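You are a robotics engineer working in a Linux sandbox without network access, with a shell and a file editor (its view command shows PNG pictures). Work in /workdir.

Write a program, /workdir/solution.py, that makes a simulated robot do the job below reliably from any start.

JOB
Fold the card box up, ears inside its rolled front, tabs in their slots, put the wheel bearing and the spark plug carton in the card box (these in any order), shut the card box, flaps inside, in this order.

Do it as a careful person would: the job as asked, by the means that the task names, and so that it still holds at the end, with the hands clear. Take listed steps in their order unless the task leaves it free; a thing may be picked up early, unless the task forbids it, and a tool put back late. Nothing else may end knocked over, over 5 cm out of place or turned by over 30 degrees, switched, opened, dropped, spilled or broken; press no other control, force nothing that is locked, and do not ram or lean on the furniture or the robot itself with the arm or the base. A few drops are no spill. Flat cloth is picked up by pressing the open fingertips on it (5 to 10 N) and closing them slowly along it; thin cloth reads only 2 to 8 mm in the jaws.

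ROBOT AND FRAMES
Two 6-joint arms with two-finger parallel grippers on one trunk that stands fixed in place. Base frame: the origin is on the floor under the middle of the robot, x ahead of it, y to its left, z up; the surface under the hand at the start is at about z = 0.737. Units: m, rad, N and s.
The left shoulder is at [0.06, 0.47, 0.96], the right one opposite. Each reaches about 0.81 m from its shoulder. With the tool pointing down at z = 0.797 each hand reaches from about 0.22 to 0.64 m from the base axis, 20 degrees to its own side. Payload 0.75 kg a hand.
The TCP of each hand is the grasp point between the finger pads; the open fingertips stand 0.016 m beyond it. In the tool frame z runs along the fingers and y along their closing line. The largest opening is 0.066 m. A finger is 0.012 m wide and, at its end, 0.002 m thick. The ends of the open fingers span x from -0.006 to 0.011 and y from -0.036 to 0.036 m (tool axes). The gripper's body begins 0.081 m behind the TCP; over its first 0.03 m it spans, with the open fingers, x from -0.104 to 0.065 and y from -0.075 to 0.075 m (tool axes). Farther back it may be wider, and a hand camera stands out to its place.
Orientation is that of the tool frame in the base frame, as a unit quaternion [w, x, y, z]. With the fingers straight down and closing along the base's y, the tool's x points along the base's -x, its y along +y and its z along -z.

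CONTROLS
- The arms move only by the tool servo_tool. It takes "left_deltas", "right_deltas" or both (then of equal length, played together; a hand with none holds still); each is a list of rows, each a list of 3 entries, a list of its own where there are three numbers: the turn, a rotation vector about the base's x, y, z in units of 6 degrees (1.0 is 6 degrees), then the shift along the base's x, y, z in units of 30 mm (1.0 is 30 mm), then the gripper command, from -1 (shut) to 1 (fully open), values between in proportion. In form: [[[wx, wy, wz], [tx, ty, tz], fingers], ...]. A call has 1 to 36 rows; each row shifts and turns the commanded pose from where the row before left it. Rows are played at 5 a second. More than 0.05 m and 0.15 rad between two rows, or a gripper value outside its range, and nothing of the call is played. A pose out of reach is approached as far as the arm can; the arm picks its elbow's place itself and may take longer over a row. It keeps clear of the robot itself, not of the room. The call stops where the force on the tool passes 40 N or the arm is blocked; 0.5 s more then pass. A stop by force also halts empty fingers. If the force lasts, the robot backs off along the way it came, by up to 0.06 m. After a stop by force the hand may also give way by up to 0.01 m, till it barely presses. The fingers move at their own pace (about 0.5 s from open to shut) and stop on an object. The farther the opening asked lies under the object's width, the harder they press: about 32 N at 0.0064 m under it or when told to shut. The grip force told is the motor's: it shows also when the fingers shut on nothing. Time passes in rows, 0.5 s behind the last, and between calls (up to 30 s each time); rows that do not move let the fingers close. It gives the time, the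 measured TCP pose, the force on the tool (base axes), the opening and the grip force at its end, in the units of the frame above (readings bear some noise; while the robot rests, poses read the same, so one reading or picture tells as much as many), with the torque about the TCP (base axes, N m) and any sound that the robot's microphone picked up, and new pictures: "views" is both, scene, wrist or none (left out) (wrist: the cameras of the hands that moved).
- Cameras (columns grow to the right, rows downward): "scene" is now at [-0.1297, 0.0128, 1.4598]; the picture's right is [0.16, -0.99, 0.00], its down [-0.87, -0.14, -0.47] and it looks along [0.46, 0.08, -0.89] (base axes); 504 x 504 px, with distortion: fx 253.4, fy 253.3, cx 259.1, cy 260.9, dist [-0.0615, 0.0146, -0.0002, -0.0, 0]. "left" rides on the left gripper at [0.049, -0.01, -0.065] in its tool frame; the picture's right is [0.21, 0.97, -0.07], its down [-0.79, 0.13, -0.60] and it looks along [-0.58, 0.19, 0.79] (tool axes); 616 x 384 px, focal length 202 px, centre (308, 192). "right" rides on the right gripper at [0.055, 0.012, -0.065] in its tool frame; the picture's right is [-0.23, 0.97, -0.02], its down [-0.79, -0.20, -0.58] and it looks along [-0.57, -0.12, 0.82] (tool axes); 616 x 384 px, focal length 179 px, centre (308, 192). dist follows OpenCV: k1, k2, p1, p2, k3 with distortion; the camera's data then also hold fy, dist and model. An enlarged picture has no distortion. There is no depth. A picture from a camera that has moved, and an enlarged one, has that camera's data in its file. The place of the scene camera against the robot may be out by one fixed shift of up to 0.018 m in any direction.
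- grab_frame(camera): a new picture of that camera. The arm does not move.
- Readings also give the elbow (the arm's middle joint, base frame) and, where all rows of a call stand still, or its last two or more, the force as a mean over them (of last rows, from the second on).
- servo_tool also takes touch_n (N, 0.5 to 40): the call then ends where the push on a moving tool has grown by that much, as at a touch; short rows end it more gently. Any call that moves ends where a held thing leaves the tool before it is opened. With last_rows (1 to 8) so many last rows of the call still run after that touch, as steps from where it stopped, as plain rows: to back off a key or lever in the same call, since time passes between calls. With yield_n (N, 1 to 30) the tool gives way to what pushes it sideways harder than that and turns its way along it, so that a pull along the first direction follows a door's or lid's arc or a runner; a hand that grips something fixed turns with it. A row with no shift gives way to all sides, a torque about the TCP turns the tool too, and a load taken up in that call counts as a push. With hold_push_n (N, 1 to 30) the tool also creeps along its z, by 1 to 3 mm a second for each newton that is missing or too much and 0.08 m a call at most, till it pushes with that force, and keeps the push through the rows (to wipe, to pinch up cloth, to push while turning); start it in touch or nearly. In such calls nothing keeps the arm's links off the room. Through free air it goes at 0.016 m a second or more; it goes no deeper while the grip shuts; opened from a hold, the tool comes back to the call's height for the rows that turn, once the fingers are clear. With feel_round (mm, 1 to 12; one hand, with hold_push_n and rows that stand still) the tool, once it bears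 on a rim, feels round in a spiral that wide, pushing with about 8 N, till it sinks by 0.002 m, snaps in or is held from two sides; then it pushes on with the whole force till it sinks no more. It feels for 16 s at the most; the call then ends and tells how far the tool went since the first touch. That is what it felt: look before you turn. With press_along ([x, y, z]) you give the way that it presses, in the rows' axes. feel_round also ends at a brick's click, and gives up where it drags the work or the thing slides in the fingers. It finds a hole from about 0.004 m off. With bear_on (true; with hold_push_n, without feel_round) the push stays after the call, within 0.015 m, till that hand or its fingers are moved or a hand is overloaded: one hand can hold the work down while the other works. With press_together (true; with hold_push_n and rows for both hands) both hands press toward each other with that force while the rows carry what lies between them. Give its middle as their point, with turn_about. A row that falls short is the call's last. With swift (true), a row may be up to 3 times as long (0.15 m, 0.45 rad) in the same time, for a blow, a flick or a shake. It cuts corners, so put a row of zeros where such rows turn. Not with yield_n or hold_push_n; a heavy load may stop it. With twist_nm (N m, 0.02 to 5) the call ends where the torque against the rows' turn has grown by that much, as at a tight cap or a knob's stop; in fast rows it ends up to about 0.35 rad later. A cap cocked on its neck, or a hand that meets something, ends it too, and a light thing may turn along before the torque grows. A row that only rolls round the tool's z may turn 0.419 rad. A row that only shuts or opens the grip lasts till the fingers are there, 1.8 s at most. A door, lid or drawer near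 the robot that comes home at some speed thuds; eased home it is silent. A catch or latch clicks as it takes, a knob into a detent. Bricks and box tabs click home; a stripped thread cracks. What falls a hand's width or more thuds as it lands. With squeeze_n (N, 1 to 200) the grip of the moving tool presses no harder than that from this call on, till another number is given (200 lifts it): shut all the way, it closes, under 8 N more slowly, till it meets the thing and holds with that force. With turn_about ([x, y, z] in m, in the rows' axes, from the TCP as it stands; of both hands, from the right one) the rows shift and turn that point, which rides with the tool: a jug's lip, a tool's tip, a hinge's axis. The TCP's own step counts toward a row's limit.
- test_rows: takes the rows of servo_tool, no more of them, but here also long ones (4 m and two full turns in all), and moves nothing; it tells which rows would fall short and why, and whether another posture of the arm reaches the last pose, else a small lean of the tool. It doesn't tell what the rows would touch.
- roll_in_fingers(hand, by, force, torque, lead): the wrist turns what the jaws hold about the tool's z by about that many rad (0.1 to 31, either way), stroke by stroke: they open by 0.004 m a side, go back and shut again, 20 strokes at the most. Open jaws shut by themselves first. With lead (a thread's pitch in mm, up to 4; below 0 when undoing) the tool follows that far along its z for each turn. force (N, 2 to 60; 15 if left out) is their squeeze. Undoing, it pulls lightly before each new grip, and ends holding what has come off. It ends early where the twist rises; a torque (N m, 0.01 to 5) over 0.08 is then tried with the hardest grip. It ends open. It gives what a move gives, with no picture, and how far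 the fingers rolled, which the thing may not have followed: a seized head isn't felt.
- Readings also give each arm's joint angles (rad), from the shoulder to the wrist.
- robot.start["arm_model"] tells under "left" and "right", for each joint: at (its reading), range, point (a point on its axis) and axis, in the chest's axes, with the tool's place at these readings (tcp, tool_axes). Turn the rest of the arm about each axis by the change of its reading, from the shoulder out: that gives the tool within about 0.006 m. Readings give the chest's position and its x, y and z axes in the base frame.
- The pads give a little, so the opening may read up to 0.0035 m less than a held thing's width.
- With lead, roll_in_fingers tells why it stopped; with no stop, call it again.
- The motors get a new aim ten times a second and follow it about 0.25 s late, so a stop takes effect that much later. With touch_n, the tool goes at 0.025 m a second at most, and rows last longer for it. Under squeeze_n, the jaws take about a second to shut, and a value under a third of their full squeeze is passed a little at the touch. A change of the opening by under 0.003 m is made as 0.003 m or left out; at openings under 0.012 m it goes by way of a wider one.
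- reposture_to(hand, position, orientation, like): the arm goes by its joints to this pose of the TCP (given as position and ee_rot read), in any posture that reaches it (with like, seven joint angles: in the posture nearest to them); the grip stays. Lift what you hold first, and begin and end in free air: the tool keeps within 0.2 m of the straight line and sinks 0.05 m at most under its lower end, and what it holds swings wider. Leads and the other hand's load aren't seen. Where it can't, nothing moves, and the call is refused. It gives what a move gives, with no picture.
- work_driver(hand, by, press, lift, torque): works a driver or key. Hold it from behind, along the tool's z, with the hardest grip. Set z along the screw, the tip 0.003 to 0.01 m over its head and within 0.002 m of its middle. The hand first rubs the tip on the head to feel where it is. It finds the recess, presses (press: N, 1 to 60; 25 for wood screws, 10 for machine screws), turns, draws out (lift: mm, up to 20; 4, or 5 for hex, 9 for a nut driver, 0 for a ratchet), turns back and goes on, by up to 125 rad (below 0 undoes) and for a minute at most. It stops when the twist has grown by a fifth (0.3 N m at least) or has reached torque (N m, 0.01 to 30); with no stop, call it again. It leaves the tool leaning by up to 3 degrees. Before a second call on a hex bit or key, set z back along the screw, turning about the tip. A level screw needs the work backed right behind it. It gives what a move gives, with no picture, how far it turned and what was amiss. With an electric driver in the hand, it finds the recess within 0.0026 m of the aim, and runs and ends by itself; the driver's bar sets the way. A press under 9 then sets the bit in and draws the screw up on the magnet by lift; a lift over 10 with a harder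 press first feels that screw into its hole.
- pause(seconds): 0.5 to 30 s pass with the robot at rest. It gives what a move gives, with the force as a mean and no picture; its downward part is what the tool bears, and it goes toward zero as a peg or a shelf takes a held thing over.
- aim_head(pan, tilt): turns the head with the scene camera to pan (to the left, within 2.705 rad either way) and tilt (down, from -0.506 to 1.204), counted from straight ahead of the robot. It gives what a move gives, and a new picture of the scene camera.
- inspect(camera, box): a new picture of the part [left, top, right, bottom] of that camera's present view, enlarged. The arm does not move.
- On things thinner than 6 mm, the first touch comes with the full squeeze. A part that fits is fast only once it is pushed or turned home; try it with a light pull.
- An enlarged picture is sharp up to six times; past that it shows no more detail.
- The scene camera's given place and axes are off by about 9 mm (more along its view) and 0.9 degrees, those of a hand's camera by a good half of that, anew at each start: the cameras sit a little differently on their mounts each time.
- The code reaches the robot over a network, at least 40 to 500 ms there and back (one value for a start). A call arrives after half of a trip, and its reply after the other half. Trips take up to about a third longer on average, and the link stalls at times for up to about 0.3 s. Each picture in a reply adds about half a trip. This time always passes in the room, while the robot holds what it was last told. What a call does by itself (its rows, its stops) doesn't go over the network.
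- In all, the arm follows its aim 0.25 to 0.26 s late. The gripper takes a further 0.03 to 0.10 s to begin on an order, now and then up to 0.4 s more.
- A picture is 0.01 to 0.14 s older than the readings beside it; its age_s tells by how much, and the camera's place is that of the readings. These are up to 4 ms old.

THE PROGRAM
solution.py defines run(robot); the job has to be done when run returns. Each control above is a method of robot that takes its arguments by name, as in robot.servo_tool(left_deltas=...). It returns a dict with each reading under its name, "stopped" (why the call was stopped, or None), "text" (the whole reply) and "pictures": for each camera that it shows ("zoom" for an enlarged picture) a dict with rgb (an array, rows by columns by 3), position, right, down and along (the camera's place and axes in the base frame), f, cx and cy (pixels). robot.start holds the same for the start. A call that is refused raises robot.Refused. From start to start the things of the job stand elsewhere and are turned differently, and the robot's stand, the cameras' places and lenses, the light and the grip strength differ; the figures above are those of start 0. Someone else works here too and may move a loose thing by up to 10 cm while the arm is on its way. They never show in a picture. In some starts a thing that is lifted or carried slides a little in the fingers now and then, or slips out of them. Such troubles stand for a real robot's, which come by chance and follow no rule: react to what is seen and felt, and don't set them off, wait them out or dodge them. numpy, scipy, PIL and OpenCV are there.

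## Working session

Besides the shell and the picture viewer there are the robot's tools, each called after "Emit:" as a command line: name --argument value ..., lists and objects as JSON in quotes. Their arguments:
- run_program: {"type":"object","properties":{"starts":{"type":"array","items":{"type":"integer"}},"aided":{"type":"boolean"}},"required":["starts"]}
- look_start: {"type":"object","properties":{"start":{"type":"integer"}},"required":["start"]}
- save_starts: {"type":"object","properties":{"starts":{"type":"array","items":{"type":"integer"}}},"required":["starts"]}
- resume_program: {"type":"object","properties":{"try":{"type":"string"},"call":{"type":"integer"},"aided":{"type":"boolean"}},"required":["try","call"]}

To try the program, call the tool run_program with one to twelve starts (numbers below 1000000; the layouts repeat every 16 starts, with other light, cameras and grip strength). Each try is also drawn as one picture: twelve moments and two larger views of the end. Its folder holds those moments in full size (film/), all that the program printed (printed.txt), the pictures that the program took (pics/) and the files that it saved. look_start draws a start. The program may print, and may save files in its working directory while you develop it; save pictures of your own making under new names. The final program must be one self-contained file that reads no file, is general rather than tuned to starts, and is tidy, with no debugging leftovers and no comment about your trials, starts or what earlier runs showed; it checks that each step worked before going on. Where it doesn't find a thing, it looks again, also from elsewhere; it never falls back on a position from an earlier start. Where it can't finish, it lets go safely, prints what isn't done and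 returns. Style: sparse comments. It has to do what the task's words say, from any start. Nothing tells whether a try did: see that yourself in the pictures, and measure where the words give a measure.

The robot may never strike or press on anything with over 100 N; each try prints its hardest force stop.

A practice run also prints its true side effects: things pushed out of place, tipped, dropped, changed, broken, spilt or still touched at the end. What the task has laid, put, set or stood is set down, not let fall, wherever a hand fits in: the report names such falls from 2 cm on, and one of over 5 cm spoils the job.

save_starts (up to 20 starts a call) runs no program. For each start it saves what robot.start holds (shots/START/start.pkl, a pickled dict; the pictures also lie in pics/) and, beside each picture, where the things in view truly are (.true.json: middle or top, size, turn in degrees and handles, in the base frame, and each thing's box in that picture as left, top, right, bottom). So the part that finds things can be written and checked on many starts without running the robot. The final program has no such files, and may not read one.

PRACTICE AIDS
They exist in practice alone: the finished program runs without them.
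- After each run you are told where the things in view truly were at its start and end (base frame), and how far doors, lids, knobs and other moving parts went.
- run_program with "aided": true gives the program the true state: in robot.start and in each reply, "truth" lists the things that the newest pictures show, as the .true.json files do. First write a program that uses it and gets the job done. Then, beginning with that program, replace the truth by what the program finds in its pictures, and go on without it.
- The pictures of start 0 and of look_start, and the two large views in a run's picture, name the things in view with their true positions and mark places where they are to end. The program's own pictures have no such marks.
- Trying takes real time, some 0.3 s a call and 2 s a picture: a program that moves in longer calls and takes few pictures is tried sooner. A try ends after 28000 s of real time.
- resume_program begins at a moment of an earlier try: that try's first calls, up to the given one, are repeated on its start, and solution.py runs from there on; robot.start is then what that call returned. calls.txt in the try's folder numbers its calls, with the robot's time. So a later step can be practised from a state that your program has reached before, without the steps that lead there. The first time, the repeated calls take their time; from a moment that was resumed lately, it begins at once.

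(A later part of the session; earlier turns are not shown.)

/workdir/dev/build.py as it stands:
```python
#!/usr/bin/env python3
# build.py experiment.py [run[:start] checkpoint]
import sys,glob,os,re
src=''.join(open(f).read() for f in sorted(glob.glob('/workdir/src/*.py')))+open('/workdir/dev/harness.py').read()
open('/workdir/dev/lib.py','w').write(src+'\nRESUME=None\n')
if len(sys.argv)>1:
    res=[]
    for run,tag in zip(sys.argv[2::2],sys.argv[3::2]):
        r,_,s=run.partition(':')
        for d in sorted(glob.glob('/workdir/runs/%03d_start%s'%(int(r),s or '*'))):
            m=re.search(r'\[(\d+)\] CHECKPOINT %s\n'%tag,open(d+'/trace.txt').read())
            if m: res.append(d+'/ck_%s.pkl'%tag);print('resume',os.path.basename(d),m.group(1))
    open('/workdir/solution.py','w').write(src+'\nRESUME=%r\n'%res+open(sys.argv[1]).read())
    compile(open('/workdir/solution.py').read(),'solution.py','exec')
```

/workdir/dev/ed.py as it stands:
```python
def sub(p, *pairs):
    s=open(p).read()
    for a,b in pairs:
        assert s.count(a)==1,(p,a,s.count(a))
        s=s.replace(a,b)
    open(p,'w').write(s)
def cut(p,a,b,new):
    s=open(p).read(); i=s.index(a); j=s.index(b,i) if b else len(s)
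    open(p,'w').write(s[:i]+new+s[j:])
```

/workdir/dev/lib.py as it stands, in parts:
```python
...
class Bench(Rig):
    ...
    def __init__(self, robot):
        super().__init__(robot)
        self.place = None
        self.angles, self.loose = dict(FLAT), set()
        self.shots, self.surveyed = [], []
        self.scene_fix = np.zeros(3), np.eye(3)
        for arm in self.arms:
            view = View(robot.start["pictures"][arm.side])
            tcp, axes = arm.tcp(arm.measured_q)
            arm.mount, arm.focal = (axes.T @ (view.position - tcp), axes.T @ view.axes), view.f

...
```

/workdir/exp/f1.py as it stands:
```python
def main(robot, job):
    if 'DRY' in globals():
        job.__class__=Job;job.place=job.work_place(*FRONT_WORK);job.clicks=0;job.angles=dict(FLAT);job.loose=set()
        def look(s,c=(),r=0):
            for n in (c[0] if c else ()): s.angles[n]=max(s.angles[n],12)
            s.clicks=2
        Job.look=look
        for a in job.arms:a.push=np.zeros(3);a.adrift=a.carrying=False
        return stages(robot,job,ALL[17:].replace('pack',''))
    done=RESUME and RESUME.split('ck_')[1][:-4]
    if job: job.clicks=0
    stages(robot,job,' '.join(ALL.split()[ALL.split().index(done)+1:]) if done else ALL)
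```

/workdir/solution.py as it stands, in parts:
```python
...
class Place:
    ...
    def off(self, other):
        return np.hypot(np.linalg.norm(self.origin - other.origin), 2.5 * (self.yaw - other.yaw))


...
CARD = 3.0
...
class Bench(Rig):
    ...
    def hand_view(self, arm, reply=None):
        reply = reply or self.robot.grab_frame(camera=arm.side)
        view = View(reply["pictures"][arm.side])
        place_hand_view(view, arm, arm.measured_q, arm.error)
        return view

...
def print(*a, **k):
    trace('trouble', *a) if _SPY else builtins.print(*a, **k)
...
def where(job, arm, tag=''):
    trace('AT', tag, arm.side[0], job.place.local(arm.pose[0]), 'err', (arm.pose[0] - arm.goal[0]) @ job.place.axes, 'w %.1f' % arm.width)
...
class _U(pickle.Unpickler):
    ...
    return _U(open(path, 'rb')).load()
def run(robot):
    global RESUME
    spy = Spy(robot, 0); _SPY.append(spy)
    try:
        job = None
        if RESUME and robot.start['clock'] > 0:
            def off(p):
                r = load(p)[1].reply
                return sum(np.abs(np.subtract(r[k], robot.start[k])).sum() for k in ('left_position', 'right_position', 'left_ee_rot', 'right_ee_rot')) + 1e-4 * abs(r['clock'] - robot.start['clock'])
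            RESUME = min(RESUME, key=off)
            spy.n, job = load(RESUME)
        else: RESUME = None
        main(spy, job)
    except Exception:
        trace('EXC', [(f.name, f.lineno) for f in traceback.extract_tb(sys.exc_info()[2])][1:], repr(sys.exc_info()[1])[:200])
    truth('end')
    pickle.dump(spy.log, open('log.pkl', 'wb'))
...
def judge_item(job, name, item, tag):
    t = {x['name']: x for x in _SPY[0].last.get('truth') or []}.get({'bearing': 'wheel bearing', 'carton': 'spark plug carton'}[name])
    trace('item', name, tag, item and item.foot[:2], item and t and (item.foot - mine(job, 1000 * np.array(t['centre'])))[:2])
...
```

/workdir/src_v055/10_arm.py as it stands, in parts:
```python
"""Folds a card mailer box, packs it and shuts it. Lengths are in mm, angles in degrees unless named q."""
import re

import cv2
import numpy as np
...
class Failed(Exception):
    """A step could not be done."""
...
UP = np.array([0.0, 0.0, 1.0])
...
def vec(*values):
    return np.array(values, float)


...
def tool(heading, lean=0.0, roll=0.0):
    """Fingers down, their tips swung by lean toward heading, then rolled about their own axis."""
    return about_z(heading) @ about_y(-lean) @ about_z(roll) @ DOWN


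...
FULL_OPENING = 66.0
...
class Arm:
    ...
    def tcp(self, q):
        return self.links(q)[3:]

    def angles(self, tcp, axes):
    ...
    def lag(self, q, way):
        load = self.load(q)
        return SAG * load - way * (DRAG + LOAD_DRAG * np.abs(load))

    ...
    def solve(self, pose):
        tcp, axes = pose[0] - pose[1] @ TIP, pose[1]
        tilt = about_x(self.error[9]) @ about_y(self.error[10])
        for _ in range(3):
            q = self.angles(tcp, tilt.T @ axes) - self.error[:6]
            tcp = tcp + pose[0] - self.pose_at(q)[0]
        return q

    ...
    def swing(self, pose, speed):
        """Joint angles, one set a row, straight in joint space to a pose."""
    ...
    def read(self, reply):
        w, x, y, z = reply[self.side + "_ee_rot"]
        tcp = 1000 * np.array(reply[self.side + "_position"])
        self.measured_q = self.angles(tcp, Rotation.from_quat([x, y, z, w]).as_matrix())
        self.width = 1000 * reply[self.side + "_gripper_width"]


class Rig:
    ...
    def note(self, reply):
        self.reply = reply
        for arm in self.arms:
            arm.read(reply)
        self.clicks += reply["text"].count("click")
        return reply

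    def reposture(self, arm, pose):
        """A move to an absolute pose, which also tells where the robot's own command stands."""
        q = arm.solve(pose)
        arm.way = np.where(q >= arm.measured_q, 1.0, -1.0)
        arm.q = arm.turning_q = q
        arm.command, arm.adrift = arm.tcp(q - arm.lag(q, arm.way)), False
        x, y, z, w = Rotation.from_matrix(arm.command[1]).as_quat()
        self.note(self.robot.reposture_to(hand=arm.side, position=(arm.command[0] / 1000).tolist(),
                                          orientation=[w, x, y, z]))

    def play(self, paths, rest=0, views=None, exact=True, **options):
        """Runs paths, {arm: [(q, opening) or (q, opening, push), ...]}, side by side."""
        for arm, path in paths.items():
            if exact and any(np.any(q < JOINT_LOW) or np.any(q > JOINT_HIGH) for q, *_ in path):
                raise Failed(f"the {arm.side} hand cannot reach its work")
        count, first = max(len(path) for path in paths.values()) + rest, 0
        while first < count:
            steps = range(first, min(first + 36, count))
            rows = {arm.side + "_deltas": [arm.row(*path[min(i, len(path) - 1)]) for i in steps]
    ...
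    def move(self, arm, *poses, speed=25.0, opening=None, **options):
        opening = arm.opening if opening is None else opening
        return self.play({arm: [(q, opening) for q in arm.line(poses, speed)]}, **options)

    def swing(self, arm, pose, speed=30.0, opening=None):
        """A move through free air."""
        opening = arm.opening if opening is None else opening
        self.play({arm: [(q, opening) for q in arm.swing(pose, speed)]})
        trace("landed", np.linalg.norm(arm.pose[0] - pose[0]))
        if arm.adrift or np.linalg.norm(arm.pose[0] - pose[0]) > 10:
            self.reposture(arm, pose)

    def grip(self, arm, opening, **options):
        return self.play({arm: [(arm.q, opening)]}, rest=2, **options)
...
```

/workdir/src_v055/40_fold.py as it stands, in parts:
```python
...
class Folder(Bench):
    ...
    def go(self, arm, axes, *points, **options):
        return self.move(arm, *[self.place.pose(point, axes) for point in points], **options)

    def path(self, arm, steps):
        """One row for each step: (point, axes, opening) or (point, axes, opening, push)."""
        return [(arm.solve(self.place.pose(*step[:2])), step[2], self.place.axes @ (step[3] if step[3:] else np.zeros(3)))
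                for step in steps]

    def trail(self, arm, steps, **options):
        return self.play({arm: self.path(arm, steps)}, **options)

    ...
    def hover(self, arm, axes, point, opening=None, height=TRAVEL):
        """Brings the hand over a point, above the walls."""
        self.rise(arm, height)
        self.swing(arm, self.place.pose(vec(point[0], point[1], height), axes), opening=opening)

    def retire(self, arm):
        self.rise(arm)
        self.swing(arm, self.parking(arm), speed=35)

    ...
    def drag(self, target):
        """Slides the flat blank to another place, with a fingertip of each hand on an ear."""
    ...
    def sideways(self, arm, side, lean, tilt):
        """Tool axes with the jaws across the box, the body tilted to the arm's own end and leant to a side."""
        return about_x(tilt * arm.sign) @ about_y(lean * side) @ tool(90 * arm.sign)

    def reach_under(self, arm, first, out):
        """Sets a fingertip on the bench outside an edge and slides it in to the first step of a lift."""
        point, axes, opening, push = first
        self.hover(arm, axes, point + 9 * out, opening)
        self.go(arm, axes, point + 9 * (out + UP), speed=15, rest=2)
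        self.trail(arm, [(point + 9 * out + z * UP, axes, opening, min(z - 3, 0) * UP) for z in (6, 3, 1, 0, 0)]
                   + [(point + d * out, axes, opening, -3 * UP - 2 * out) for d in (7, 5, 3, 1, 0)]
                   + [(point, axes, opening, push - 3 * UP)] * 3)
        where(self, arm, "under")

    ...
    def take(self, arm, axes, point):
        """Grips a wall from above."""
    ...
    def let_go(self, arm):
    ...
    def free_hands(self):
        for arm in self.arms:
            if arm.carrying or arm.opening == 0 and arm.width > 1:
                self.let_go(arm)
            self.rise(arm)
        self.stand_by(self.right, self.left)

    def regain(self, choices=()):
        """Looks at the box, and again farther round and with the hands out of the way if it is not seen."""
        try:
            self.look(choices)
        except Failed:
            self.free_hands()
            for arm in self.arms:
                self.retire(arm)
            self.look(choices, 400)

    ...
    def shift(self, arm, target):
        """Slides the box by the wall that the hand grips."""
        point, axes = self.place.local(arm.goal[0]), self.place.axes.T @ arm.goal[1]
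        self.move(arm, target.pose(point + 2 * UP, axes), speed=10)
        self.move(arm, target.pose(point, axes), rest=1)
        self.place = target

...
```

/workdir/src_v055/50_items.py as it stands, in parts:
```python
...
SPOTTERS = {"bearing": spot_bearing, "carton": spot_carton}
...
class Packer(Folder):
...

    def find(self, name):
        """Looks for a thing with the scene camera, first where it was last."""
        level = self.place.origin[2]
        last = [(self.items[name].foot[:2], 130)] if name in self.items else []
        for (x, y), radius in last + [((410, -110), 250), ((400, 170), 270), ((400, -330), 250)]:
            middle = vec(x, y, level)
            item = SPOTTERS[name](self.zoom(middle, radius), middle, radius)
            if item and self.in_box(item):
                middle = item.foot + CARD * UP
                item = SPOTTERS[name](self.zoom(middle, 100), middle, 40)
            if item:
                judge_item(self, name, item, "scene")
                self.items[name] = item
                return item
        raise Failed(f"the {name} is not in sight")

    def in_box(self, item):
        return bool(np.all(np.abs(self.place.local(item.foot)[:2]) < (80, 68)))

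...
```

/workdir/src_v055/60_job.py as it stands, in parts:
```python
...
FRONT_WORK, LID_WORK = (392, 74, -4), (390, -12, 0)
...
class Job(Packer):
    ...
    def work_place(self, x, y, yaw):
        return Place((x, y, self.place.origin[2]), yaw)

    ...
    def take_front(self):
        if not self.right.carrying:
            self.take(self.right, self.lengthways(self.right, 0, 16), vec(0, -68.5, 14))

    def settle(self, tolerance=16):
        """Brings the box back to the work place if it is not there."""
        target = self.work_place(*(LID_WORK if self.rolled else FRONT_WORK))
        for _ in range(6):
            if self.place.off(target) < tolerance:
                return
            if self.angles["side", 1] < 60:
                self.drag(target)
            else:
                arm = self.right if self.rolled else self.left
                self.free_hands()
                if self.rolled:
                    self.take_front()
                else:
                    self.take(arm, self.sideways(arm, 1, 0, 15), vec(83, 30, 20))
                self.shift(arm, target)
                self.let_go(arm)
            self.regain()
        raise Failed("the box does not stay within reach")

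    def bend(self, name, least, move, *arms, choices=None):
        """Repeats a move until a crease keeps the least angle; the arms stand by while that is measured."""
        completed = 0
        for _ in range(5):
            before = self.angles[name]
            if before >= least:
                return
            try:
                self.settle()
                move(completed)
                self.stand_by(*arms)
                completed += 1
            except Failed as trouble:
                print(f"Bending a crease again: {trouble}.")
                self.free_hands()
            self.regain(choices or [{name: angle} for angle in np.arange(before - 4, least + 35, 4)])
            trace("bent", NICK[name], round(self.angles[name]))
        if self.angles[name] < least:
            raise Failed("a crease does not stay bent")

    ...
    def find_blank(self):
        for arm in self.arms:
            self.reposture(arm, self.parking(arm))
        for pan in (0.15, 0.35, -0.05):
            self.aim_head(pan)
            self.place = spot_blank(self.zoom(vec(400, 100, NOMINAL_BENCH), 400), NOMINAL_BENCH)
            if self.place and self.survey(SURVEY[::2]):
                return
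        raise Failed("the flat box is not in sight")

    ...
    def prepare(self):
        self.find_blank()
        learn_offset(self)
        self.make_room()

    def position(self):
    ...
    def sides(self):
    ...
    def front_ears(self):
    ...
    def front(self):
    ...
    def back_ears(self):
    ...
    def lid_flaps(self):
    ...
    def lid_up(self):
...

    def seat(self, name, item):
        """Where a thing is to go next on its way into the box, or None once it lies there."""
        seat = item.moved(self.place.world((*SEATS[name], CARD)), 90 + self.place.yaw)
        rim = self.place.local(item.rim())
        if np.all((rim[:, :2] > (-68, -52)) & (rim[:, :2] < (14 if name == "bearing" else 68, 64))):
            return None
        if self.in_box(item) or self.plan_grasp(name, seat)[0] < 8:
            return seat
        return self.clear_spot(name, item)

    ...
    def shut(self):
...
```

```bash
cd /workdir && python3 - <<'E'
import sys; sys.path.insert(0,'dev')
from ed import *
cut('src/50_items.py','    def find(self, name):','    def in_box','''    def peek(self, point, radius):
        """A picture round a point from the right hand."""
        self.swing(self.right, (point + radius * UP, tool(20)), opening=FULL_OPENING)
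        view = self.hand_view(self.right)
        self.retire(self.right)
        return view

    def find(self, name):
        """Looks for a thing from the head, first where it was last seen, and failing that from the hand."""
        looks = [(self.zoom, *self.items[name].foot[:2], 130)] if name in self.items else []
        looks += [(self.zoom, 405, y, 260) for y in (-110, 170, -330)]
        looks += [(self.peek, x, y, 200) for y in (-20, -200) for x in (320, 480)]
        for camera, x, y, radius in looks:
            middle = vec(x, y, self.place.origin[2])
            view = camera(middle, radius)
            item = SPOTTERS[name](view, middle, radius)
            if item and self.in_box(item):
                item = SPOTTERS[name](view, item.foot + CARD * UP, 40)
            if item:
                judge_item(self, name, item, "scene")
                self.items[name] = item
                return item
        raise Failed(f"the {name} is not in sight")

''')
cut('src/10_arm.py','        q = arm.solve(pose)\n        arm.way = np.where(q >= arm.measured_q','    def play(','''        q = arm.solve(pose)
        way = np.where(q >= arm.measured_q, 1.0, -1.0)
        command = arm.tcp(q - arm.lag(q, way))
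        x, y, z, w = Rotation.from_matrix(command[1]).as_quat()
        self.note(self.robot.reposture_to(hand=arm.side, position=(command[0] / 1000).tolist(), orientation=[w, x, y, z]))
        arm.q, arm.turning_q, arm.way, arm.command, arm.adrift = q, q, way, command, False

''')
sub('src/10_arm.py',('''            self.reposture(arm, pose)

    def grip''','''            with suppress(self.robot.Refused):
                self.reposture(arm, pose)

    def grip'''),('import re\n','import re\nfrom contextlib import suppress\n'))
sub('src/40_fold.py',('''        self.hover(arm, axes, point + 9 * out, opening)
        self.go(arm, axes, point + 9 * (out + UP), speed=15, rest=2)
        self.trail(arm, [(point + 9 * out + z * UP, axes, opening, min(z - 3, 0) * UP) for z in (6, 3, 1, 0, 0)]
                   + [(point + d * out, axes, opening, -3 * UP - 2 * out) for d in (7, 5, 3, 1, 0)]
''','''        outside = point + 11 * out
        self.hover(arm, axes, outside, opening)
        self.go(arm, axes, outside + 9 * UP, speed=15, rest=2)
        self.trail(arm, [(outside + z * UP, axes, opening, min(z - 3, 0) * UP) for z in (6, 3, 1, 0, 0)]
                   + [(point + d * out, axes, opening, -3 * UP - 2 * out) for d in (9, 7, 5, 3, 1, 0)]
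'''))
cut('src/60_job.py','    def settle(','    def bend(','''    def slide(self, target):
        if self.angles["side", 1] < 60:
            return self.drag(target)
        arm = self.right if self.rolled else self.left
        self.free_hands()
        if self.rolled:
            self.take_front()
        else:
            self.take(arm, self.sideways(arm, 1, 0, 15), vec(83, 30, 20))
        self.shift(arm, target)
        self.let_go(arm)

    def settle(self, tolerance=16):
        """Brings the box back to the work place if it is not there."""
        target = self.work_place(*(LID_WORK if self.rolled else FRONT_WORK))
        for _ in range(6):
            if self.place.off(target) < tolerance:
                return
            try:
                self.slide(target)
            except Failed as trouble:
                print(f"Sliding the box again: {trouble}.")
                self.free_hands()
            self.regain()
        raise Failed("the box does not stay within reach")

''')
sub('src/60_job.py',('''            try:
                self.settle()
                move(completed)''','''            self.settle()
            try:
                move(completed)'''),('''    def seat(self, name, item):''','''    def fold_up(self):
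        self.prepare()
        self.position()
        self.sides()
        self.front_ears()
        self.front()
        self.back_ears()
        self.lid_flaps()
        self.lid_up()

    def seat(self, name, item):'''))
open('src/60_job.py','a').write('''

def run(robot):
    job = Job(robot)
    steps = {"folding the box": job.fold_up, "packing it": job.pack, "shutting it": job.shut}
    try:
        for name in list(steps):
            steps[name]()
            del steps[name]
        print("The box is folded, packed and shut.")
    except (Failed, robot.Refused) as trouble:
        print(f"Not done: {', '.join(steps)} ({trouble}).")
    if job.place:
        with suppress(Failed, robot.Refused):
            job.withdraw()
''')
sub('src/40_fold.py',('''    def regain(self''','''    def withdraw(self):
        self.free_hands()
        for arm in self.arms:
            self.retire(arm)

    def regain(self'''),('''            self.free_hands()
            for arm in self.arms:
                self.retire(arm)
            self.look(choices, 400)''','''            self.withdraw()
            self.look(choices, 400)'''))
E
cat > dev/final.py <<'E'
#!/usr/bin/env python3
# writes the tidy solution.py
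import glob,re,ast
src=''.join(open(f).read() for f in sorted(glob.glob('/workdir/src/*.py')))
out=''.join(l for l in src.splitlines(True) if not re.match(r'\s*(trace|truth|where|keep|judge|judge_item|learn_offset)\(',l))
tree=ast.parse(out)
import builtins,collections
names=collections.Counter(re.findall(r'[A-Za-z_]\w*',out))
for n in ast.walk(tree):
    if isinstance(n,(ast.FunctionDef,ast.ClassDef)) and names[n.name]<2 and n.name!='run': print('unused',n.name)
    if isinstance(n,ast.FunctionDef):
        st={x.id for x in ast.walk(n) if isinstance(x,ast.Name) and isinstance(x.ctx,ast.Store)}|{a.arg for a in n.args.args}
        ld={x.id for x in ast.walk(n) if isinstance(x,ast.Name) and isinstance(x.ctx,ast.Load)}
        if st-ld-{'_','self','again'}: print('unused in',n.name,st-ld-{'_','self','again'})
allst={x.id for x in ast.walk(tree) if isinstance(x,ast.Name) and isinstance(x.ctx,ast.Store)}|{x.arg for x in ast.walk(tree) if isinstance(x,ast.arg)}|{x.name for x in ast.walk(tree) if isinstance(x,(ast.FunctionDef,ast.ClassDef,ast.ExceptHandler))}|{x.asname or x.name for x in ast.walk(tree) if isinstance(x,ast.alias)}
print('undefined',{x.id for x in ast.walk(tree) if isinstance(x,ast.Name)}-allst-set(dir(builtins)),'once',[n for n in allst if n and names[n]<2])
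open('/workdir/solution.py','w').write(out)
print(len(out.splitlines()),'lines; longest',max(map(len,out.splitlines())))
E
python3 dev/build.py exp/f1.py 47:0 position && python3 dev/dry.py | head; python3 dev/final.py
```

```text
resume 047_start0 92
![114] fold<fold<sides rows 10 gap (113, 9, 17) plate 103 table 26 xmax 610 l sh<57 el>40 wr 61..86 roll -102..-64 dq 7
![115] fold<fold<sides rows 7 gap (106, 17, 10) plate 103 table 26 xmax 604 l sh<62 el>41 wr 78..84 roll -66..-64 dq 1
![116] fold<fold<sides rows 14 gap (96, 17, 10) plate 103 table 26 xmax 604 l sh<63 el>43 wr 74..78 roll -67..-66 dq 1
![298] fold_ear<fold<back_ears rows 6 gap (11, 17, 14) plate 73 table 59 xmax 465 l sh<37 el>96 wr 28..29 roll -70..-70 dq 1
![299] fold_ear<fold<back_ears rows 6 gap (15, 17, 14) plate 90 table 65 xmax 465 l sh<36 el>96 wr 30..33 roll -69..-64 dq 0
dry done, 873 s
undefined set() once ['run']
1691 lines; longest 142
```

```bash
cd /workdir && python3 - <<'E'
import sys; sys.path.insert(0,'dev')
from ed import *
sub('src/60_job.py',('''        raise Failed("the flat box is not in sight")''','''        self.place = None
        raise Failed("the flat box is not in sight")'''))
sub('s',('''        elif l.startswith(('trouble','EXC','TEXT','SEEN','note')):''','''        elif l.startswith('SEEN'):
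            key=tuple(re.findall(r'([A-Za-z]+)[+-]',l))
            if key not in seen or float(l.split()[1])<.48: o.append(c+re.sub(r' +',' ',l)+';')
            seen.add(key)
        elif l.startswith(('trouble','EXC','TEXT','note')):'''),('    o=[]\n','    o=[];seen=set()\n'))
E
python3 dev/build.py exp/f1.py
```

```text
(no output)
```

Emit:
run_program --starts '[16,17,24,25,27,31]' --aided true

```text
start 16: the program ran to its end; ended at 1230 s after 543 calls; force stops 0; side effects: none; picture: runs/056_start16/film.png
truly, at the start (base frame, m): card box middle [0.423, 0.146, 0.739], turned 38.0 degrees; wheel bearing middle [0.293, -0.05, 0.746], turned -118.0 degrees; card box inside top [0.422, 0.148, 0.74], turned 38.0 degrees; spark plug carton middle [0.527, -0.037, 0.748], turned 27.0 degrees; card box left front ear middle [0.399, 0.005, 0.739], turned to -0.0 degrees (shut 90.0, open 0.0); blue fuse middle [0.489, -0.243, 0.764], turned -94.0 degrees; card box back wall middle [0.365, 0.222, 0.739], turned to -0.0 degrees (shut 90.0, open 0.0); card box right back ear middle [0.448, 0.286, 0.739], turned to 0.0 degrees (shut 90.0, open 0.0); card box left side middle [0.34, 0.082, 0.739], turned to -0.0 degrees (shut 90.0, open 0.0); card box right lid wing middle [0.383, 0.354, 0.739], turned to 0.0 degrees (shut 90.0, open 0.0); card box lid middle [0.309, 0.294, 0.739], turned to -0.0 degrees (shut 90.0, open 0.0); red fuse middle [0.485, -0.287, 0.764], turned -94.0 degrees; card box right side middle [0.507, 0.211, 0.739], turned to -0.0 degrees (shut 90.0, open 0.0); green fuse middle [0.546, -0.248, 0.764], turned -94.0 degrees; card box inner wall middle [0.515, 0.028, 0.739], turned to 0.0 degrees (shut 90.0, open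 0.0); card box wall top middle [0.498, 0.049, 0.739], turned to -0.0 degrees (shut 90.0, open 0.0)
truly, at the end (base frame, m): card box middle [0.398, -0.008, 0.739], turned 2.0 degrees; spark plug carton middle [0.439, -0.006, 0.751], turned 91.0 degrees; card box wall top middle [0.401, -0.076, 0.787], turned to 80.8 degrees (shut 90.0, open 0.0); card box front wall middle [0.401, -0.079, 0.763], turned to 89.5 degrees (shut 90.0, open 0.0); card box inner wall middle [0.4, -0.072, 0.764], turned to 98.2 degrees (shut 90.0, open 0.0); card box lid flap middle [0.4, -0.068, 0.764], turned to 85.9 degrees (shut 90.0, open 0.0); red fuse middle [0.485, -0.287, 0.764], turned -94.0 degrees; card box lid middle [0.398, -0.001, 0.785], turned to 93.8 degrees (shut 90.0, open 0.0); card box right side middle [0.48, -0.005, 0.763], turned to 89.4 degrees (shut 90.0, open 0.0); card box left lid wing middle [0.323, -0.006, 0.767], turned to 95.0 degrees (shut 90.0, open 0.0); card box left side middle [0.317, -0.01, 0.763], turned to 90.0 degrees (shut 90.0, open 0.0); fuse rack middle [0.574, -0.272, 0.748], turned -94.0 degrees; card box back wall middle [0.396, 0.065, 0.763], turned to 87.5 degrees (shut 90.0, open 0.0); box leaflet middle [0.692, 0.235, 0.87], turned -75.0 degrees; steel flange middle [0.414, 0.632, 0.775], turned -126.0 degrees; knurled nut middle [0.476, 0.633, 0.772], turned -126.0 degrees
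truly, parts that move: card box left front ear turns from 90 (shut) to 0 (open) degrees: -0 at the start, -30.7 to 154.2 on the way, 89.6 at the end; card box back wall turns from 90 (shut) to 0 (open) degrees: -0 at the start, -1.3 to 90.7 on the way, 87.5 at the end; card box right back ear turns from 90 (shut) to 0 (open) degrees: 0 at the start, -24.8 to 160 on the way, 89.6 at the end; card box left side turns from 90 (shut) to 0 (open) degrees: -0 at the start, -0 to 147.3 on the way, 90 at the end; card box right lid wing turns from 90 (shut) to 0 (open) degrees: 0 at the start, 0 to 161.6 on the way, 95.4 at the end; card box lid turns from 90 (shut) to 0 (open) degrees: -0 at the start, -0.2 to 93.8 on the way, 93.8 at the end; card box right side turns from 90 (shut) to 0 (open) degrees: -0 at the start, -0 to 145 on the way, 89.4 at the end; card box inner wall turns from 90 (shut) to 0 (open) degrees: 0 at the start, 0 to 108.8 on the way, 98.2 at the end

start 17: the program ran to its end; ended at 1227 s after 543 calls; force stops 0; side effects: none; picture: runs/056_start17/film.png
truly, at the start (base frame, m): card box middle [0.49, 0.036, 0.744], turned -5.0 degrees; wheel bearing middle [0.304, -0.149, 0.751], turned -113.0 degrees; card box inside top [0.491, 0.037, 0.746], turned -5.0 degrees; spark plug carton middle [0.566, -0.212, 0.754], turned 6.0 degrees; card box left back ear middle [0.394, 0.14, 0.744], turned to 0.0 degrees (shut 90.0, open 0.0); card box left side middle [0.385, 0.045, 0.744], turned to -0.0 degrees (shut 90.0, open 0.0); card box left lid wing middle [0.413, 0.232, 0.744], turned to 0.0 degrees (shut 90.0, open 0.0); card box back wall middle [0.499, 0.131, 0.744], turned to -0.0 degrees (shut 90.0, open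 0.0); card box left front ear middle [0.377, -0.052, 0.744], turned to -0.0 degrees (shut 90.0, open 0.0); card box lid middle [0.507, 0.221, 0.744], turned to -0.0 degrees (shut 90.0, open 0.0); card box front wall middle [0.482, -0.06, 0.744], turned to -0.0 degrees (shut 90.0, open 0.0); card box inner wall middle [0.477, -0.114, 0.744], turned to 0.0 degrees (shut 90.0, open 0.0); card box lid flap middle [0.515, 0.307, 0.744], turned to 0.0 degrees (shut 90.0, open 0.0); card box wall top middle [0.479, -0.087, 0.744], turned to -0.0 degrees (shut 90.0, open 0.0); card box right back ear middle [0.604, 0.121, 0.744], turned to 0.0 degrees (shut 90.0, open 0.0); card box right lid wing middle [0.602, 0.216, 0.744], turned to 0.0 degrees (shut 90.0, open 0.0)
truly, at the end (base frame, m): card box middle [0.382, -0.014, 0.744], turned 4.0 degrees; card box inside top [0.382, -0.013, 0.746], turned 4.0 degrees; spark plug carton middle [0.422, -0.006, 0.757], turned 94.0 degrees; card box wall top middle [0.387, -0.083, 0.793], turned to 79.4 degrees (shut 90.0, open 0.0); card box front wall middle [0.387, -0.086, 0.768], turned to 89.5 degrees (shut 90.0, open 0.0); card box inner wall middle [0.386, -0.079, 0.77], turned to 99.6 degrees (shut 90.0, open 0.0); card box lid flap middle [0.386, -0.074, 0.77], turned to 86.2 degrees (shut 90.0, open 0.0); card box lid middle [0.382, -0.007, 0.791], turned to 93.5 degrees (shut 90.0, open 0.0); card box right lid wing middle [0.456, -0.005, 0.773], turned to 98.0 degrees (shut 90.0, open 0.0); card box right side middle [0.464, -0.009, 0.768], turned to 89.3 degrees (shut 90.0, open 0.0); card box left lid wing middle [0.307, -0.015, 0.773], turned to 95.0 degrees (shut 90.0, open 0.0); card box left side middle [0.301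, -0.02, 0.768], turned to 89.3 degrees (shut 90.0, open 0.0); card box back wall middle [0.377, 0.058, 0.768], turned to 87.5 degrees (shut 90.0, open 0.0); card box right back ear middle [0.432, 0.057, 0.769], turned to 89.8 degrees (shut 90.0, open 0.0); card box left back ear middle [0.323, 0.05, 0.769], turned to 89.5 degrees (shut 90.0, open 0.0); polishing arbor middle [0.487, 0.494, 0.784], turned -32.0 degrees
truly, parts that move: card box left back ear turns from 90 (shut) to 0 (open) degrees: 0 at the start, -31.3 to 156.3 on the way, 89.5 at the end; card box left side turns from 90 (shut) to 0 (open) degrees: -0 at the start, -0.1 to 147.4 on the way, 89.3 at the end; card box left lid wing turns from 90 (shut) to 0 (open) degrees: 0 at the start, 0 to 160 on the way, 95 at the end; card box back wall turns from 90 (shut) to 0 (open) degrees: -0 at the start, -1.4 to 90.7 on the way, 87.5 at the end; card box left front ear turns from 90 (shut) to 0 (open) degrees: -0 at the start, -31.4 to 152.2 on the way, 89.6 at the end; card box lid turns from 90 (shut) to 0 (open) degrees: -0 at the start, -0.3 to 93.5 on the way, 93.5 at the end; card box front wall turns from 90 (shut) to 0 (open) degrees: -0 at the start, -0 to 90.5 on the way, 89.5 at the end; card box inner wall turns from 90 (shut) to 0 (open) degrees: 0 at the start, 0 to 109.7 on the way, 99.6 at the end

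start 24: the program ran to its end; ended at 1264 s after 570 calls; force stops 1, the hardest at 40 N; side effects: none; picture: runs/056_start24/film.png
truly, at the start (base frame, m): card box middle [0.319, 0.039, 0.746], turned 19.0 degrees; wheel bearing middle [0.279, -0.16, 0.754], turned -93.0 degrees; card box inside top [0.318, 0.04, 0.748], turned 19.0 degrees; spark plug carton middle [0.557, -0.161, 0.757], turned -172.0 degrees; card box inner wall middle [0.368, -0.103, 0.746], turned to 0.0 degrees (shut 90.0, open 0.0); card box wall top middle [0.359, -0.078, 0.746], turned to -0.0 degrees (shut 90.0, open 0.0); card box front wall middle [0.35, -0.052, 0.746], turned to -0.0 degrees (shut 90.0, open 0.0); orange fuse middle [0.502, -0.349, 0.771], turned -55.0 degrees; green fuse middle [0.456, -0.381, 0.771], turned -55.0 degrees; card box left front ear middle [0.251, -0.088, 0.746], turned to -0.0 degrees (shut 90.0, open 0.0); yellow fuse middle [0.549, -0.317, 0.771], turned -55.0 degrees; card box back wall middle [0.288, 0.129, 0.746], turned to -0.0 degrees (shut 90.0, open 0.0); blue fuse middle [0.41, -0.413, 0.771], turned -55.0 degrees; card box right front ear middle [0.45, -0.019, 0.746], turned to -0.0 degrees (shut 90.0, open 0.0); card box left back ear middle [0.188, 0.094, 0.746], turned to 0.0 degrees (shut 90.0, open 0.0); card box left side middle [0.219, 0.004, 0.746], turned to -0.0 degrees (shut 90.0, open 0.0)
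truly, at the end (base frame, m): card box middle [0.392, -0.011, 0.746], turned 1.0 degrees; card box inside top [0.392, -0.009, 0.748], turned 1.0 degrees; spark plug carton middle [0.432, -0.005, 0.76], turned -89.0 degrees; card box wall top middle [0.394, -0.08, 0.795], turned to 80.4 degrees (shut 90.0, open 0.0); card box front wall middle [0.394, -0.083, 0.77], turned to 89.5 degrees (shut 90.0, open 0.0); card box inner wall middle [0.394, -0.076, 0.772], turned to 98.6 degrees (shut 90.0, open 0.0); card box lid flap middle [0.394, -0.071, 0.771], turned to 85.6 degrees (shut 90.0, open 0.0); card box lid middle [0.392, -0.004, 0.792], turned to 94.1 degrees (shut 90.0, open 0.0); card box right lid wing middle [0.467, -0.005, 0.774], turned to 95.4 degrees (shut 90.0, open 0.0); card box right side middle [0.474, -0.009, 0.77], turned to 89.5 degrees (shut 90.0, open 0.0); card box left lid wing middle [0.317, -0.008, 0.774], turned to 95.9 degrees (shut 90.0, open 0.0); card box left side middle [0.311, -0.013, 0.77], turned to 89.5 degrees (shut 90.0, open 0.0); card box back wall middle [0.391, 0.061, 0.77], turned to 87.5 degrees (shut 90.0, open 0.0); orange fuse middle [0.502, -0.349, 0.771], turned -55.0 degrees; yellow fuse middle [0.549, -0.317, 0.771], turned -55.0 degrees; card box right back ear middle [0.445, 0.058, 0.771], turned to 89.8 degrees (shut 90.0, open 0.0)
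truly, parts that move: card box inner wall turns from 90 (shut) to 0 (open) degrees: 0 at the start, 0 to 109 on the way, 98.6 at the end; card box wall top turns from 90 (shut) to 0 (open) degrees: -0 at the start, -0.4 to 97.8 on the way, 80.4 at the end; card box front wall turns from 90 (shut) to 0 (open) degrees: -0 at the start, -1.3 to 90.6 on the way, 89.5 at the end; card box left front ear turns from 90 (shut) to 0 (open) degrees: -0 at the start, -37.2 to 154.6 on the way, 89.6 at the end; card box back wall turns from 90 (shut) to 0 (open) degrees: -0 at the start, -1.9 to 90.6 on the way, 87.5 at the end; card box right front ear turns from 90 (shut) to 0 (open) degrees: -0 at the start, -24.2 to 151.8 on the way, 89.6 at the end; card box left back ear turns from 90 (shut) to 0 (open) degrees: 0 at the start, -37.2 to 156.4 on the way, 89.4 at the end; card box left side turns from 90 (shut) to 0 (open) degrees: -0 at the start, -0 to 148.7 on the way, 89.5 at the end

start 25: the program ran to its end; ended at 1450 s after 674 calls; force stops 0; side effects: none; picture: runs/056_start25/film.png
truly, at the start (base frame, m): card box middle [0.392, 0.179, 0.742], turned 17.0 degrees; wheel bearing middle [0.413, -0.1, 0.75], turned -71.0 degrees; card box inside top [0.392, 0.181, 0.744], turned 17.0 degrees; spark plug carton middle [0.503, -0.095, 0.752], turned -73.0 degrees; card box back wall middle [0.364, 0.271, 0.742], turned to -0.0 degrees (shut 90.0, open 0.0); card box right back ear middle [0.465, 0.301, 0.742], turned to 0.0 degrees (shut 90.0, open 0.0); card box lid middle [0.338, 0.357, 0.742], turned to -0.0 degrees (shut 90.0, open 0.0); card box right side middle [0.493, 0.21, 0.742], turned to -0.0 degrees (shut 90.0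, open 0.0); card box right lid wing middle [0.428, 0.388, 0.742], turned to 0.0 degrees (shut 90.0, open 0.0); card box left back ear middle [0.263, 0.239, 0.742], turned to 0.0 degrees (shut 90.0, open 0.0); card box left side middle [0.291, 0.148, 0.742], turned to -0.0 degrees (shut 90.0, open 0.0); card box left lid wing middle [0.246, 0.332, 0.742], turned to 0.0 degrees (shut 90.0, open 0.0); card box front wall middle [0.42, 0.087, 0.742], turned to -0.0 degrees (shut 90.0, open 0.0); card box lid flap middle [0.313, 0.439, 0.742], turned to 0.0 degrees (shut 90.0, open 0.0); card box right front ear middle [0.521, 0.117, 0.742], turned to -0.0 degrees (shut 90.0, open 0.0); card box wall top middle [0.428, 0.061, 0.742], turned to -0.0 degrees (shut 90.0, open 0.0)
truly, at the end (base frame, m): card box middle [0.397, -0.007, 0.742], turned 2.0 degrees; wheel bearing middle [0.369, -0.02, 0.753], turned -51.0 degrees; card box inside top [0.396, -0.006, 0.744], turned 2.0 degrees; spark plug carton middle [0.435, -0.003, 0.755], turned -89.0 degrees; card box wall top middle [0.399, -0.076, 0.791], turned to 84.1 degrees (shut 90.0, open 0.0); card box front wall middle [0.399, -0.079, 0.767], turned to 89.4 degrees (shut 90.0, open 0.0); card box inner wall middle [0.399, -0.072, 0.767], turned to 95.0 degrees (shut 90.0, open 0.0); blue fuse middle [0.563, -0.21, 0.767], turned -116.0 degrees; card box lid middle [0.394, 0.069, 0.843], turned to 58.7 degrees (shut 90.0, open 0.0); card box right side middle [0.477, -0.004, 0.767], turned to 91.5 degrees (shut 90.0, open 0.0); card box lid flap middle [0.394, 0.06, 0.917], turned to -70.4 degrees (shut 90.0, open 0.0); card box left side middle [0.316, -0.01, 0.767], turned to 91.5 degrees (shut 90.0, open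 0.0); card box right lid wing middle [0.469, 0.054, 0.839], turned to 97.4 degrees (shut 90.0, open 0.0); card box back wall middle [0.393, 0.079, 0.762], turned to 52.4 degrees (shut 90.0, open 0.0); card box left lid wing middle [0.318, 0.049, 0.839], turned to 92.0 degrees (shut 90.0, open 0.0); card box right back ear middle [0.448, 0.063, 0.766], turned to 89.2 degrees (shut 90.0, open 0.0)
truly, parts that move: card box back wall turns from 90 (shut) to 0 (open) degrees: -0 at the start, -1.5 to 90.7 on the way, 52.4 at the end; card box right back ear turns from 90 (shut) to 0 (open) degrees: 0 at the start, -19.2 to 159.6 on the way, 89.2 at the end; card box lid turns from 90 (shut) to 0 (open) degrees: -0 at the start, -0.8 to 95.9 on the way, 58.7 at the end; card box right side turns from 90 (shut) to 0 (open) degrees: -0 at the start, -0 to 143 on the way, 91.5 at the end; card box right lid wing turns from 90 (shut) to 0 (open) degrees: 0 at the start, -0.2 to 166.3 on the way, 97.4 at the end; card box left back ear turns from 90 (shut) to 0 (open) degrees: 0 at the start, -33.8 to 156.4 on the way, 89 at the end; card box left side turns from 90 (shut) to 0 (open) degrees: -0 at the start, -0 to 148 on the way, 91.5 at the end; card box left lid wing turns from 90 (shut) to 0 (open) degrees: 0 at the start, 0 to 160.4 on the way, 92 at the end

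start 27: the program ran to its end; ended at 1067 s after 514 calls; force stops 0; side effects: none; picture: runs/056_start27/film.png
truly, at the start (base frame, m): card box middle [0.344, 0.068, 0.741], turned 2.0 degrees; wheel bearing middle [0.358, -0.134, 0.748], turned 15.0 degrees; card box inside top [0.344, 0.07, 0.742], turned 2.0 degrees; spark plug carton middle [0.492, -0.079, 0.75], turned 16.0 degrees; card box back wall middle [0.341, 0.164, 0.741], turned to -0.0 degrees (shut 90.0, open 0.0); card box inner wall middle [0.349, -0.082, 0.741], turned to 0.0 degrees (shut 90.0, open 0.0); card box right back ear middle [0.447, 0.166, 0.741], turned to 0.0 degrees (shut 90.0, open 0.0); card box wall top middle [0.348, -0.055, 0.741], turned to -0.0 degrees (shut 90.0, open 0.0); card box lid middle [0.339, 0.254, 0.741], turned to -0.0 degrees (shut 90.0, open 0.0); blue fuse middle [0.474, -0.276, 0.767], turned -86.0 degrees; card box front wall middle [0.347, -0.028, 0.741], turned to -0.0 degrees (shut 90.0, open 0.0); card box right lid wing middle [0.434, 0.26, 0.741], turned to 0.0 degrees (shut 90.0, open 0.0); card box right front ear middle [0.452, -0.026, 0.741], turned to -0.0 degrees (shut 90.0, open 0.0); card box right side middle [0.45, 0.071, 0.741], turned to -0.0 degrees (shut 90.0, open 0.0); card box left back ear middle [0.236, 0.16, 0.741], turned to 0.0 degrees (shut 90.0, open 0.0); green fuse middle [0.536, -0.272, 0.767], turned -86.0 degrees
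truly, at the end (base frame, m): card box middle [0.39, -0.021, 0.741], turned 3.0 degrees; card box inside top [0.39, -0.019, 0.742], turned 3.0 degrees; spark plug carton middle [0.428, -0.018, 0.753], turned 93.0 degrees; card box wall top middle [0.393, -0.089, 0.789], turned to 81.5 degrees (shut 90.0, open 0.0); card box front wall middle [0.393, -0.093, 0.765], turned to 89.5 degrees (shut 90.0, open 0.0); card box inner wall middle [0.393, -0.085, 0.766], turned to 97.5 degrees (shut 90.0, open 0.0); card box lid flap middle [0.393, -0.081, 0.768], turned to 86.5 degrees (shut 90.0, open 0.0); blue fuse middle [0.474, -0.276, 0.767], turned -86.0 degrees; card box lid middle [0.39, -0.014, 0.788], turned to 93.2 degrees (shut 90.0, open 0.0); green fuse middle [0.536, -0.272, 0.767], turned -86.0 degrees; red fuse middle [0.478, -0.323, 0.767], turned -86.0 degrees; card box right lid wing middle [0.464, -0.013, 0.77], turned to 99.1 degrees (shut 90.0, open 0.0); card box right side middle [0.471, -0.017, 0.765], turned to 89.8 degrees (shut 90.0, open 0.0); card box left lid wing middle [0.315, -0.02, 0.77], turned to 95.8 degrees (shut 90.0, open 0.0); card box left side middle [0.308, -0.025, 0.765], turned to 89.4 degrees (shut 90.0, open 0.0); yellow fuse middle [0.539, -0.318, 0.767], turned -86.0 degrees
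truly, parts that move: card box back wall turns from 90 (shut) to 0 (open) degrees: -0 at the start, -1.2 to 90.7 on the way, 87.4 at the end; card box inner wall turns from 90 (shut) to 0 (open) degrees: 0 at the start, 0 to 109.3 on the way, 97.5 at the end; card box right back ear turns from 90 (shut) to 0 (open) degrees: 0 at the start, -27.9 to 161.5 on the way, 89.4 at the end; card box wall top turns from 90 (shut) to 0 (open) degrees: -0 at the start, -0.2 to 97.5 on the way, 81.5 at the end; card box lid turns from 90 (shut) to 0 (open) degrees: -0 at the start, -1.6 to 93.2 on the way, 93.2 at the end; card box front wall turns from 90 (shut) to 0 (open) degrees: -0 at the start, -0 to 90.5 on the way, 89.5 at the end; card box right lid wing turns from 90 (shut) to 0 (open) degrees: 0 at the start, 0 to 167.1 on the way, 99.1 at the end; card box right front ear turns from 90 (shut) to 0 (open) degrees: -0 at the start, -27.9 to 150.4 on the way, 89.6 at the end

start 31: the program ran to its end; ended at 1220 s after 527 calls; force stops 0; side effects: none; picture: runs/056_start31/film.png
truly, at the start (base frame, m): card box middle [0.339, 0.115, 0.747], turned 7.0 degrees; wheel bearing middle [0.325, -0.135, 0.755], turned -115.0 degrees; card box inside top [0.339, 0.117, 0.749], turned 7.0 degrees; spark plug carton middle [0.56, -0.093, 0.757], turned -62.0 degrees; card box back wall middle [0.327, 0.21, 0.747], turned to -0.0 degrees (shut 90.0, open 0.0); card box right back ear middle [0.431, 0.223, 0.747], turned to 0.0 degrees (shut 90.0, open 0.0); card box lid middle [0.315, 0.3, 0.747], turned to -0.0 degrees (shut 90.0, open 0.0); card box right side middle [0.444, 0.129, 0.747], turned to -0.0 degrees (shut 90.0, open 0.0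); card box right lid wing middle [0.409, 0.315, 0.747], turned to 0.0 degrees (shut 90.0, open 0.0); card box left back ear middle [0.222, 0.196, 0.747], turned to 0.0 degrees (shut 90.0, open 0.0); card box inner wall middle [0.359, -0.034, 0.747], turned to 0.0 degrees (shut 90.0, open 0.0); card box left side middle [0.234, 0.102, 0.747], turned to -0.0 degrees (shut 90.0, open 0.0); card box left lid wing middle [0.22, 0.291, 0.747], turned to 0.0 degrees (shut 90.0, open 0.0); card box wall top middle [0.355, -0.007, 0.747], turned to -0.0 degrees (shut 90.0, open 0.0); card box front wall middle [0.352, 0.02, 0.747], turned to -0.0 degrees (shut 90.0, open 0.0); card box lid flap middle [0.304, 0.385, 0.747], turned to 0.0 degrees (shut 90.0, open 0.0)
truly, at the end (base frame, m): card box middle [0.391, -0.018, 0.747], turned 0.0 degrees; wheel bearing middle [0.369, -0.017, 0.758], turned -116.0 degrees; card box inside top [0.391, -0.016, 0.749], turned 0.0 degrees; spark plug carton middle [0.647, -0.084, 0.757], turned -64.0 degrees; card box lid flap middle [0.391, 0.145, 0.914], turned to 57.6 degrees (shut 90.0, open 0.0); card box lid middle [0.391, 0.121, 0.839], turned to 14.5 degrees (shut 90.0, open 0.0); card box left lid wing middle [0.316, 0.107, 0.851], turned to 94.6 degrees (shut 90.0, open 0.0); card box right lid wing middle [0.466, 0.107, 0.851], turned to 96.4 degrees (shut 90.0, open 0.0); card box back wall middle [0.391, 0.071, 0.765], turned to 45.4 degrees (shut 90.0, open 0.0); card box left back ear middle [0.336, 0.05, 0.772], turned to 92.3 degrees (shut 90.0, open 0.0); card box right back ear middle [0.446, 0.048, 0.772], turned to 95.0 degrees (shut 90.0, open 0.0); card box left side middle [0.309, -0.017, 0.772], turned to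 89.5 degrees (shut 90.0, open 0.0); card box right side middle [0.473, -0.018, 0.772], turned to 88.8 degrees (shut 90.0, open 0.0); blue fuse middle [0.509, -0.328, 0.774], turned -43.0 degrees; box leaflet middle [0.704, 0.278, 0.879], turned -81.0 degrees; red fuse middle [0.543, -0.36, 0.774], turned -43.0 degrees
truly, parts that move: card box back wall turns from 90 (shut) to 0 (open) degrees: -0 at the start, -1.4 to 90.6 on the way, 45.4 at the end; card box right back ear turns from 90 (shut) to 0 (open) degrees: 0 at the start, -26.4 to 161.3 on the way, 95 at the end; card box lid turns from 90 (shut) to 0 (open) degrees: -0 at the start, -0.5 to 31.6 on the way, 14.5 at the end; card box right side turns from 90 (shut) to 0 (open) degrees: -0 at the start, -0 to 145.6 on the way, 88.8 at the end; card box right lid wing turns from 90 (shut) to 0 (open) degrees: 0 at the start, 0 to 162.1 on the way, 96.4 at the end; card box left back ear turns from 90 (shut) to 0 (open) degrees: 0 at the start, -30.5 to 156.7 on the way, 92.3 at the end; card box inner wall turns from 90 (shut) to 0 (open) degrees: 0 at the start, 0 to 109.1 on the way, 99 at the end; card box left side turns from 90 (shut) to 0 (open) degrees: -0 at the start, -0 to 147.3 on the way, 89.5 at the end
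```

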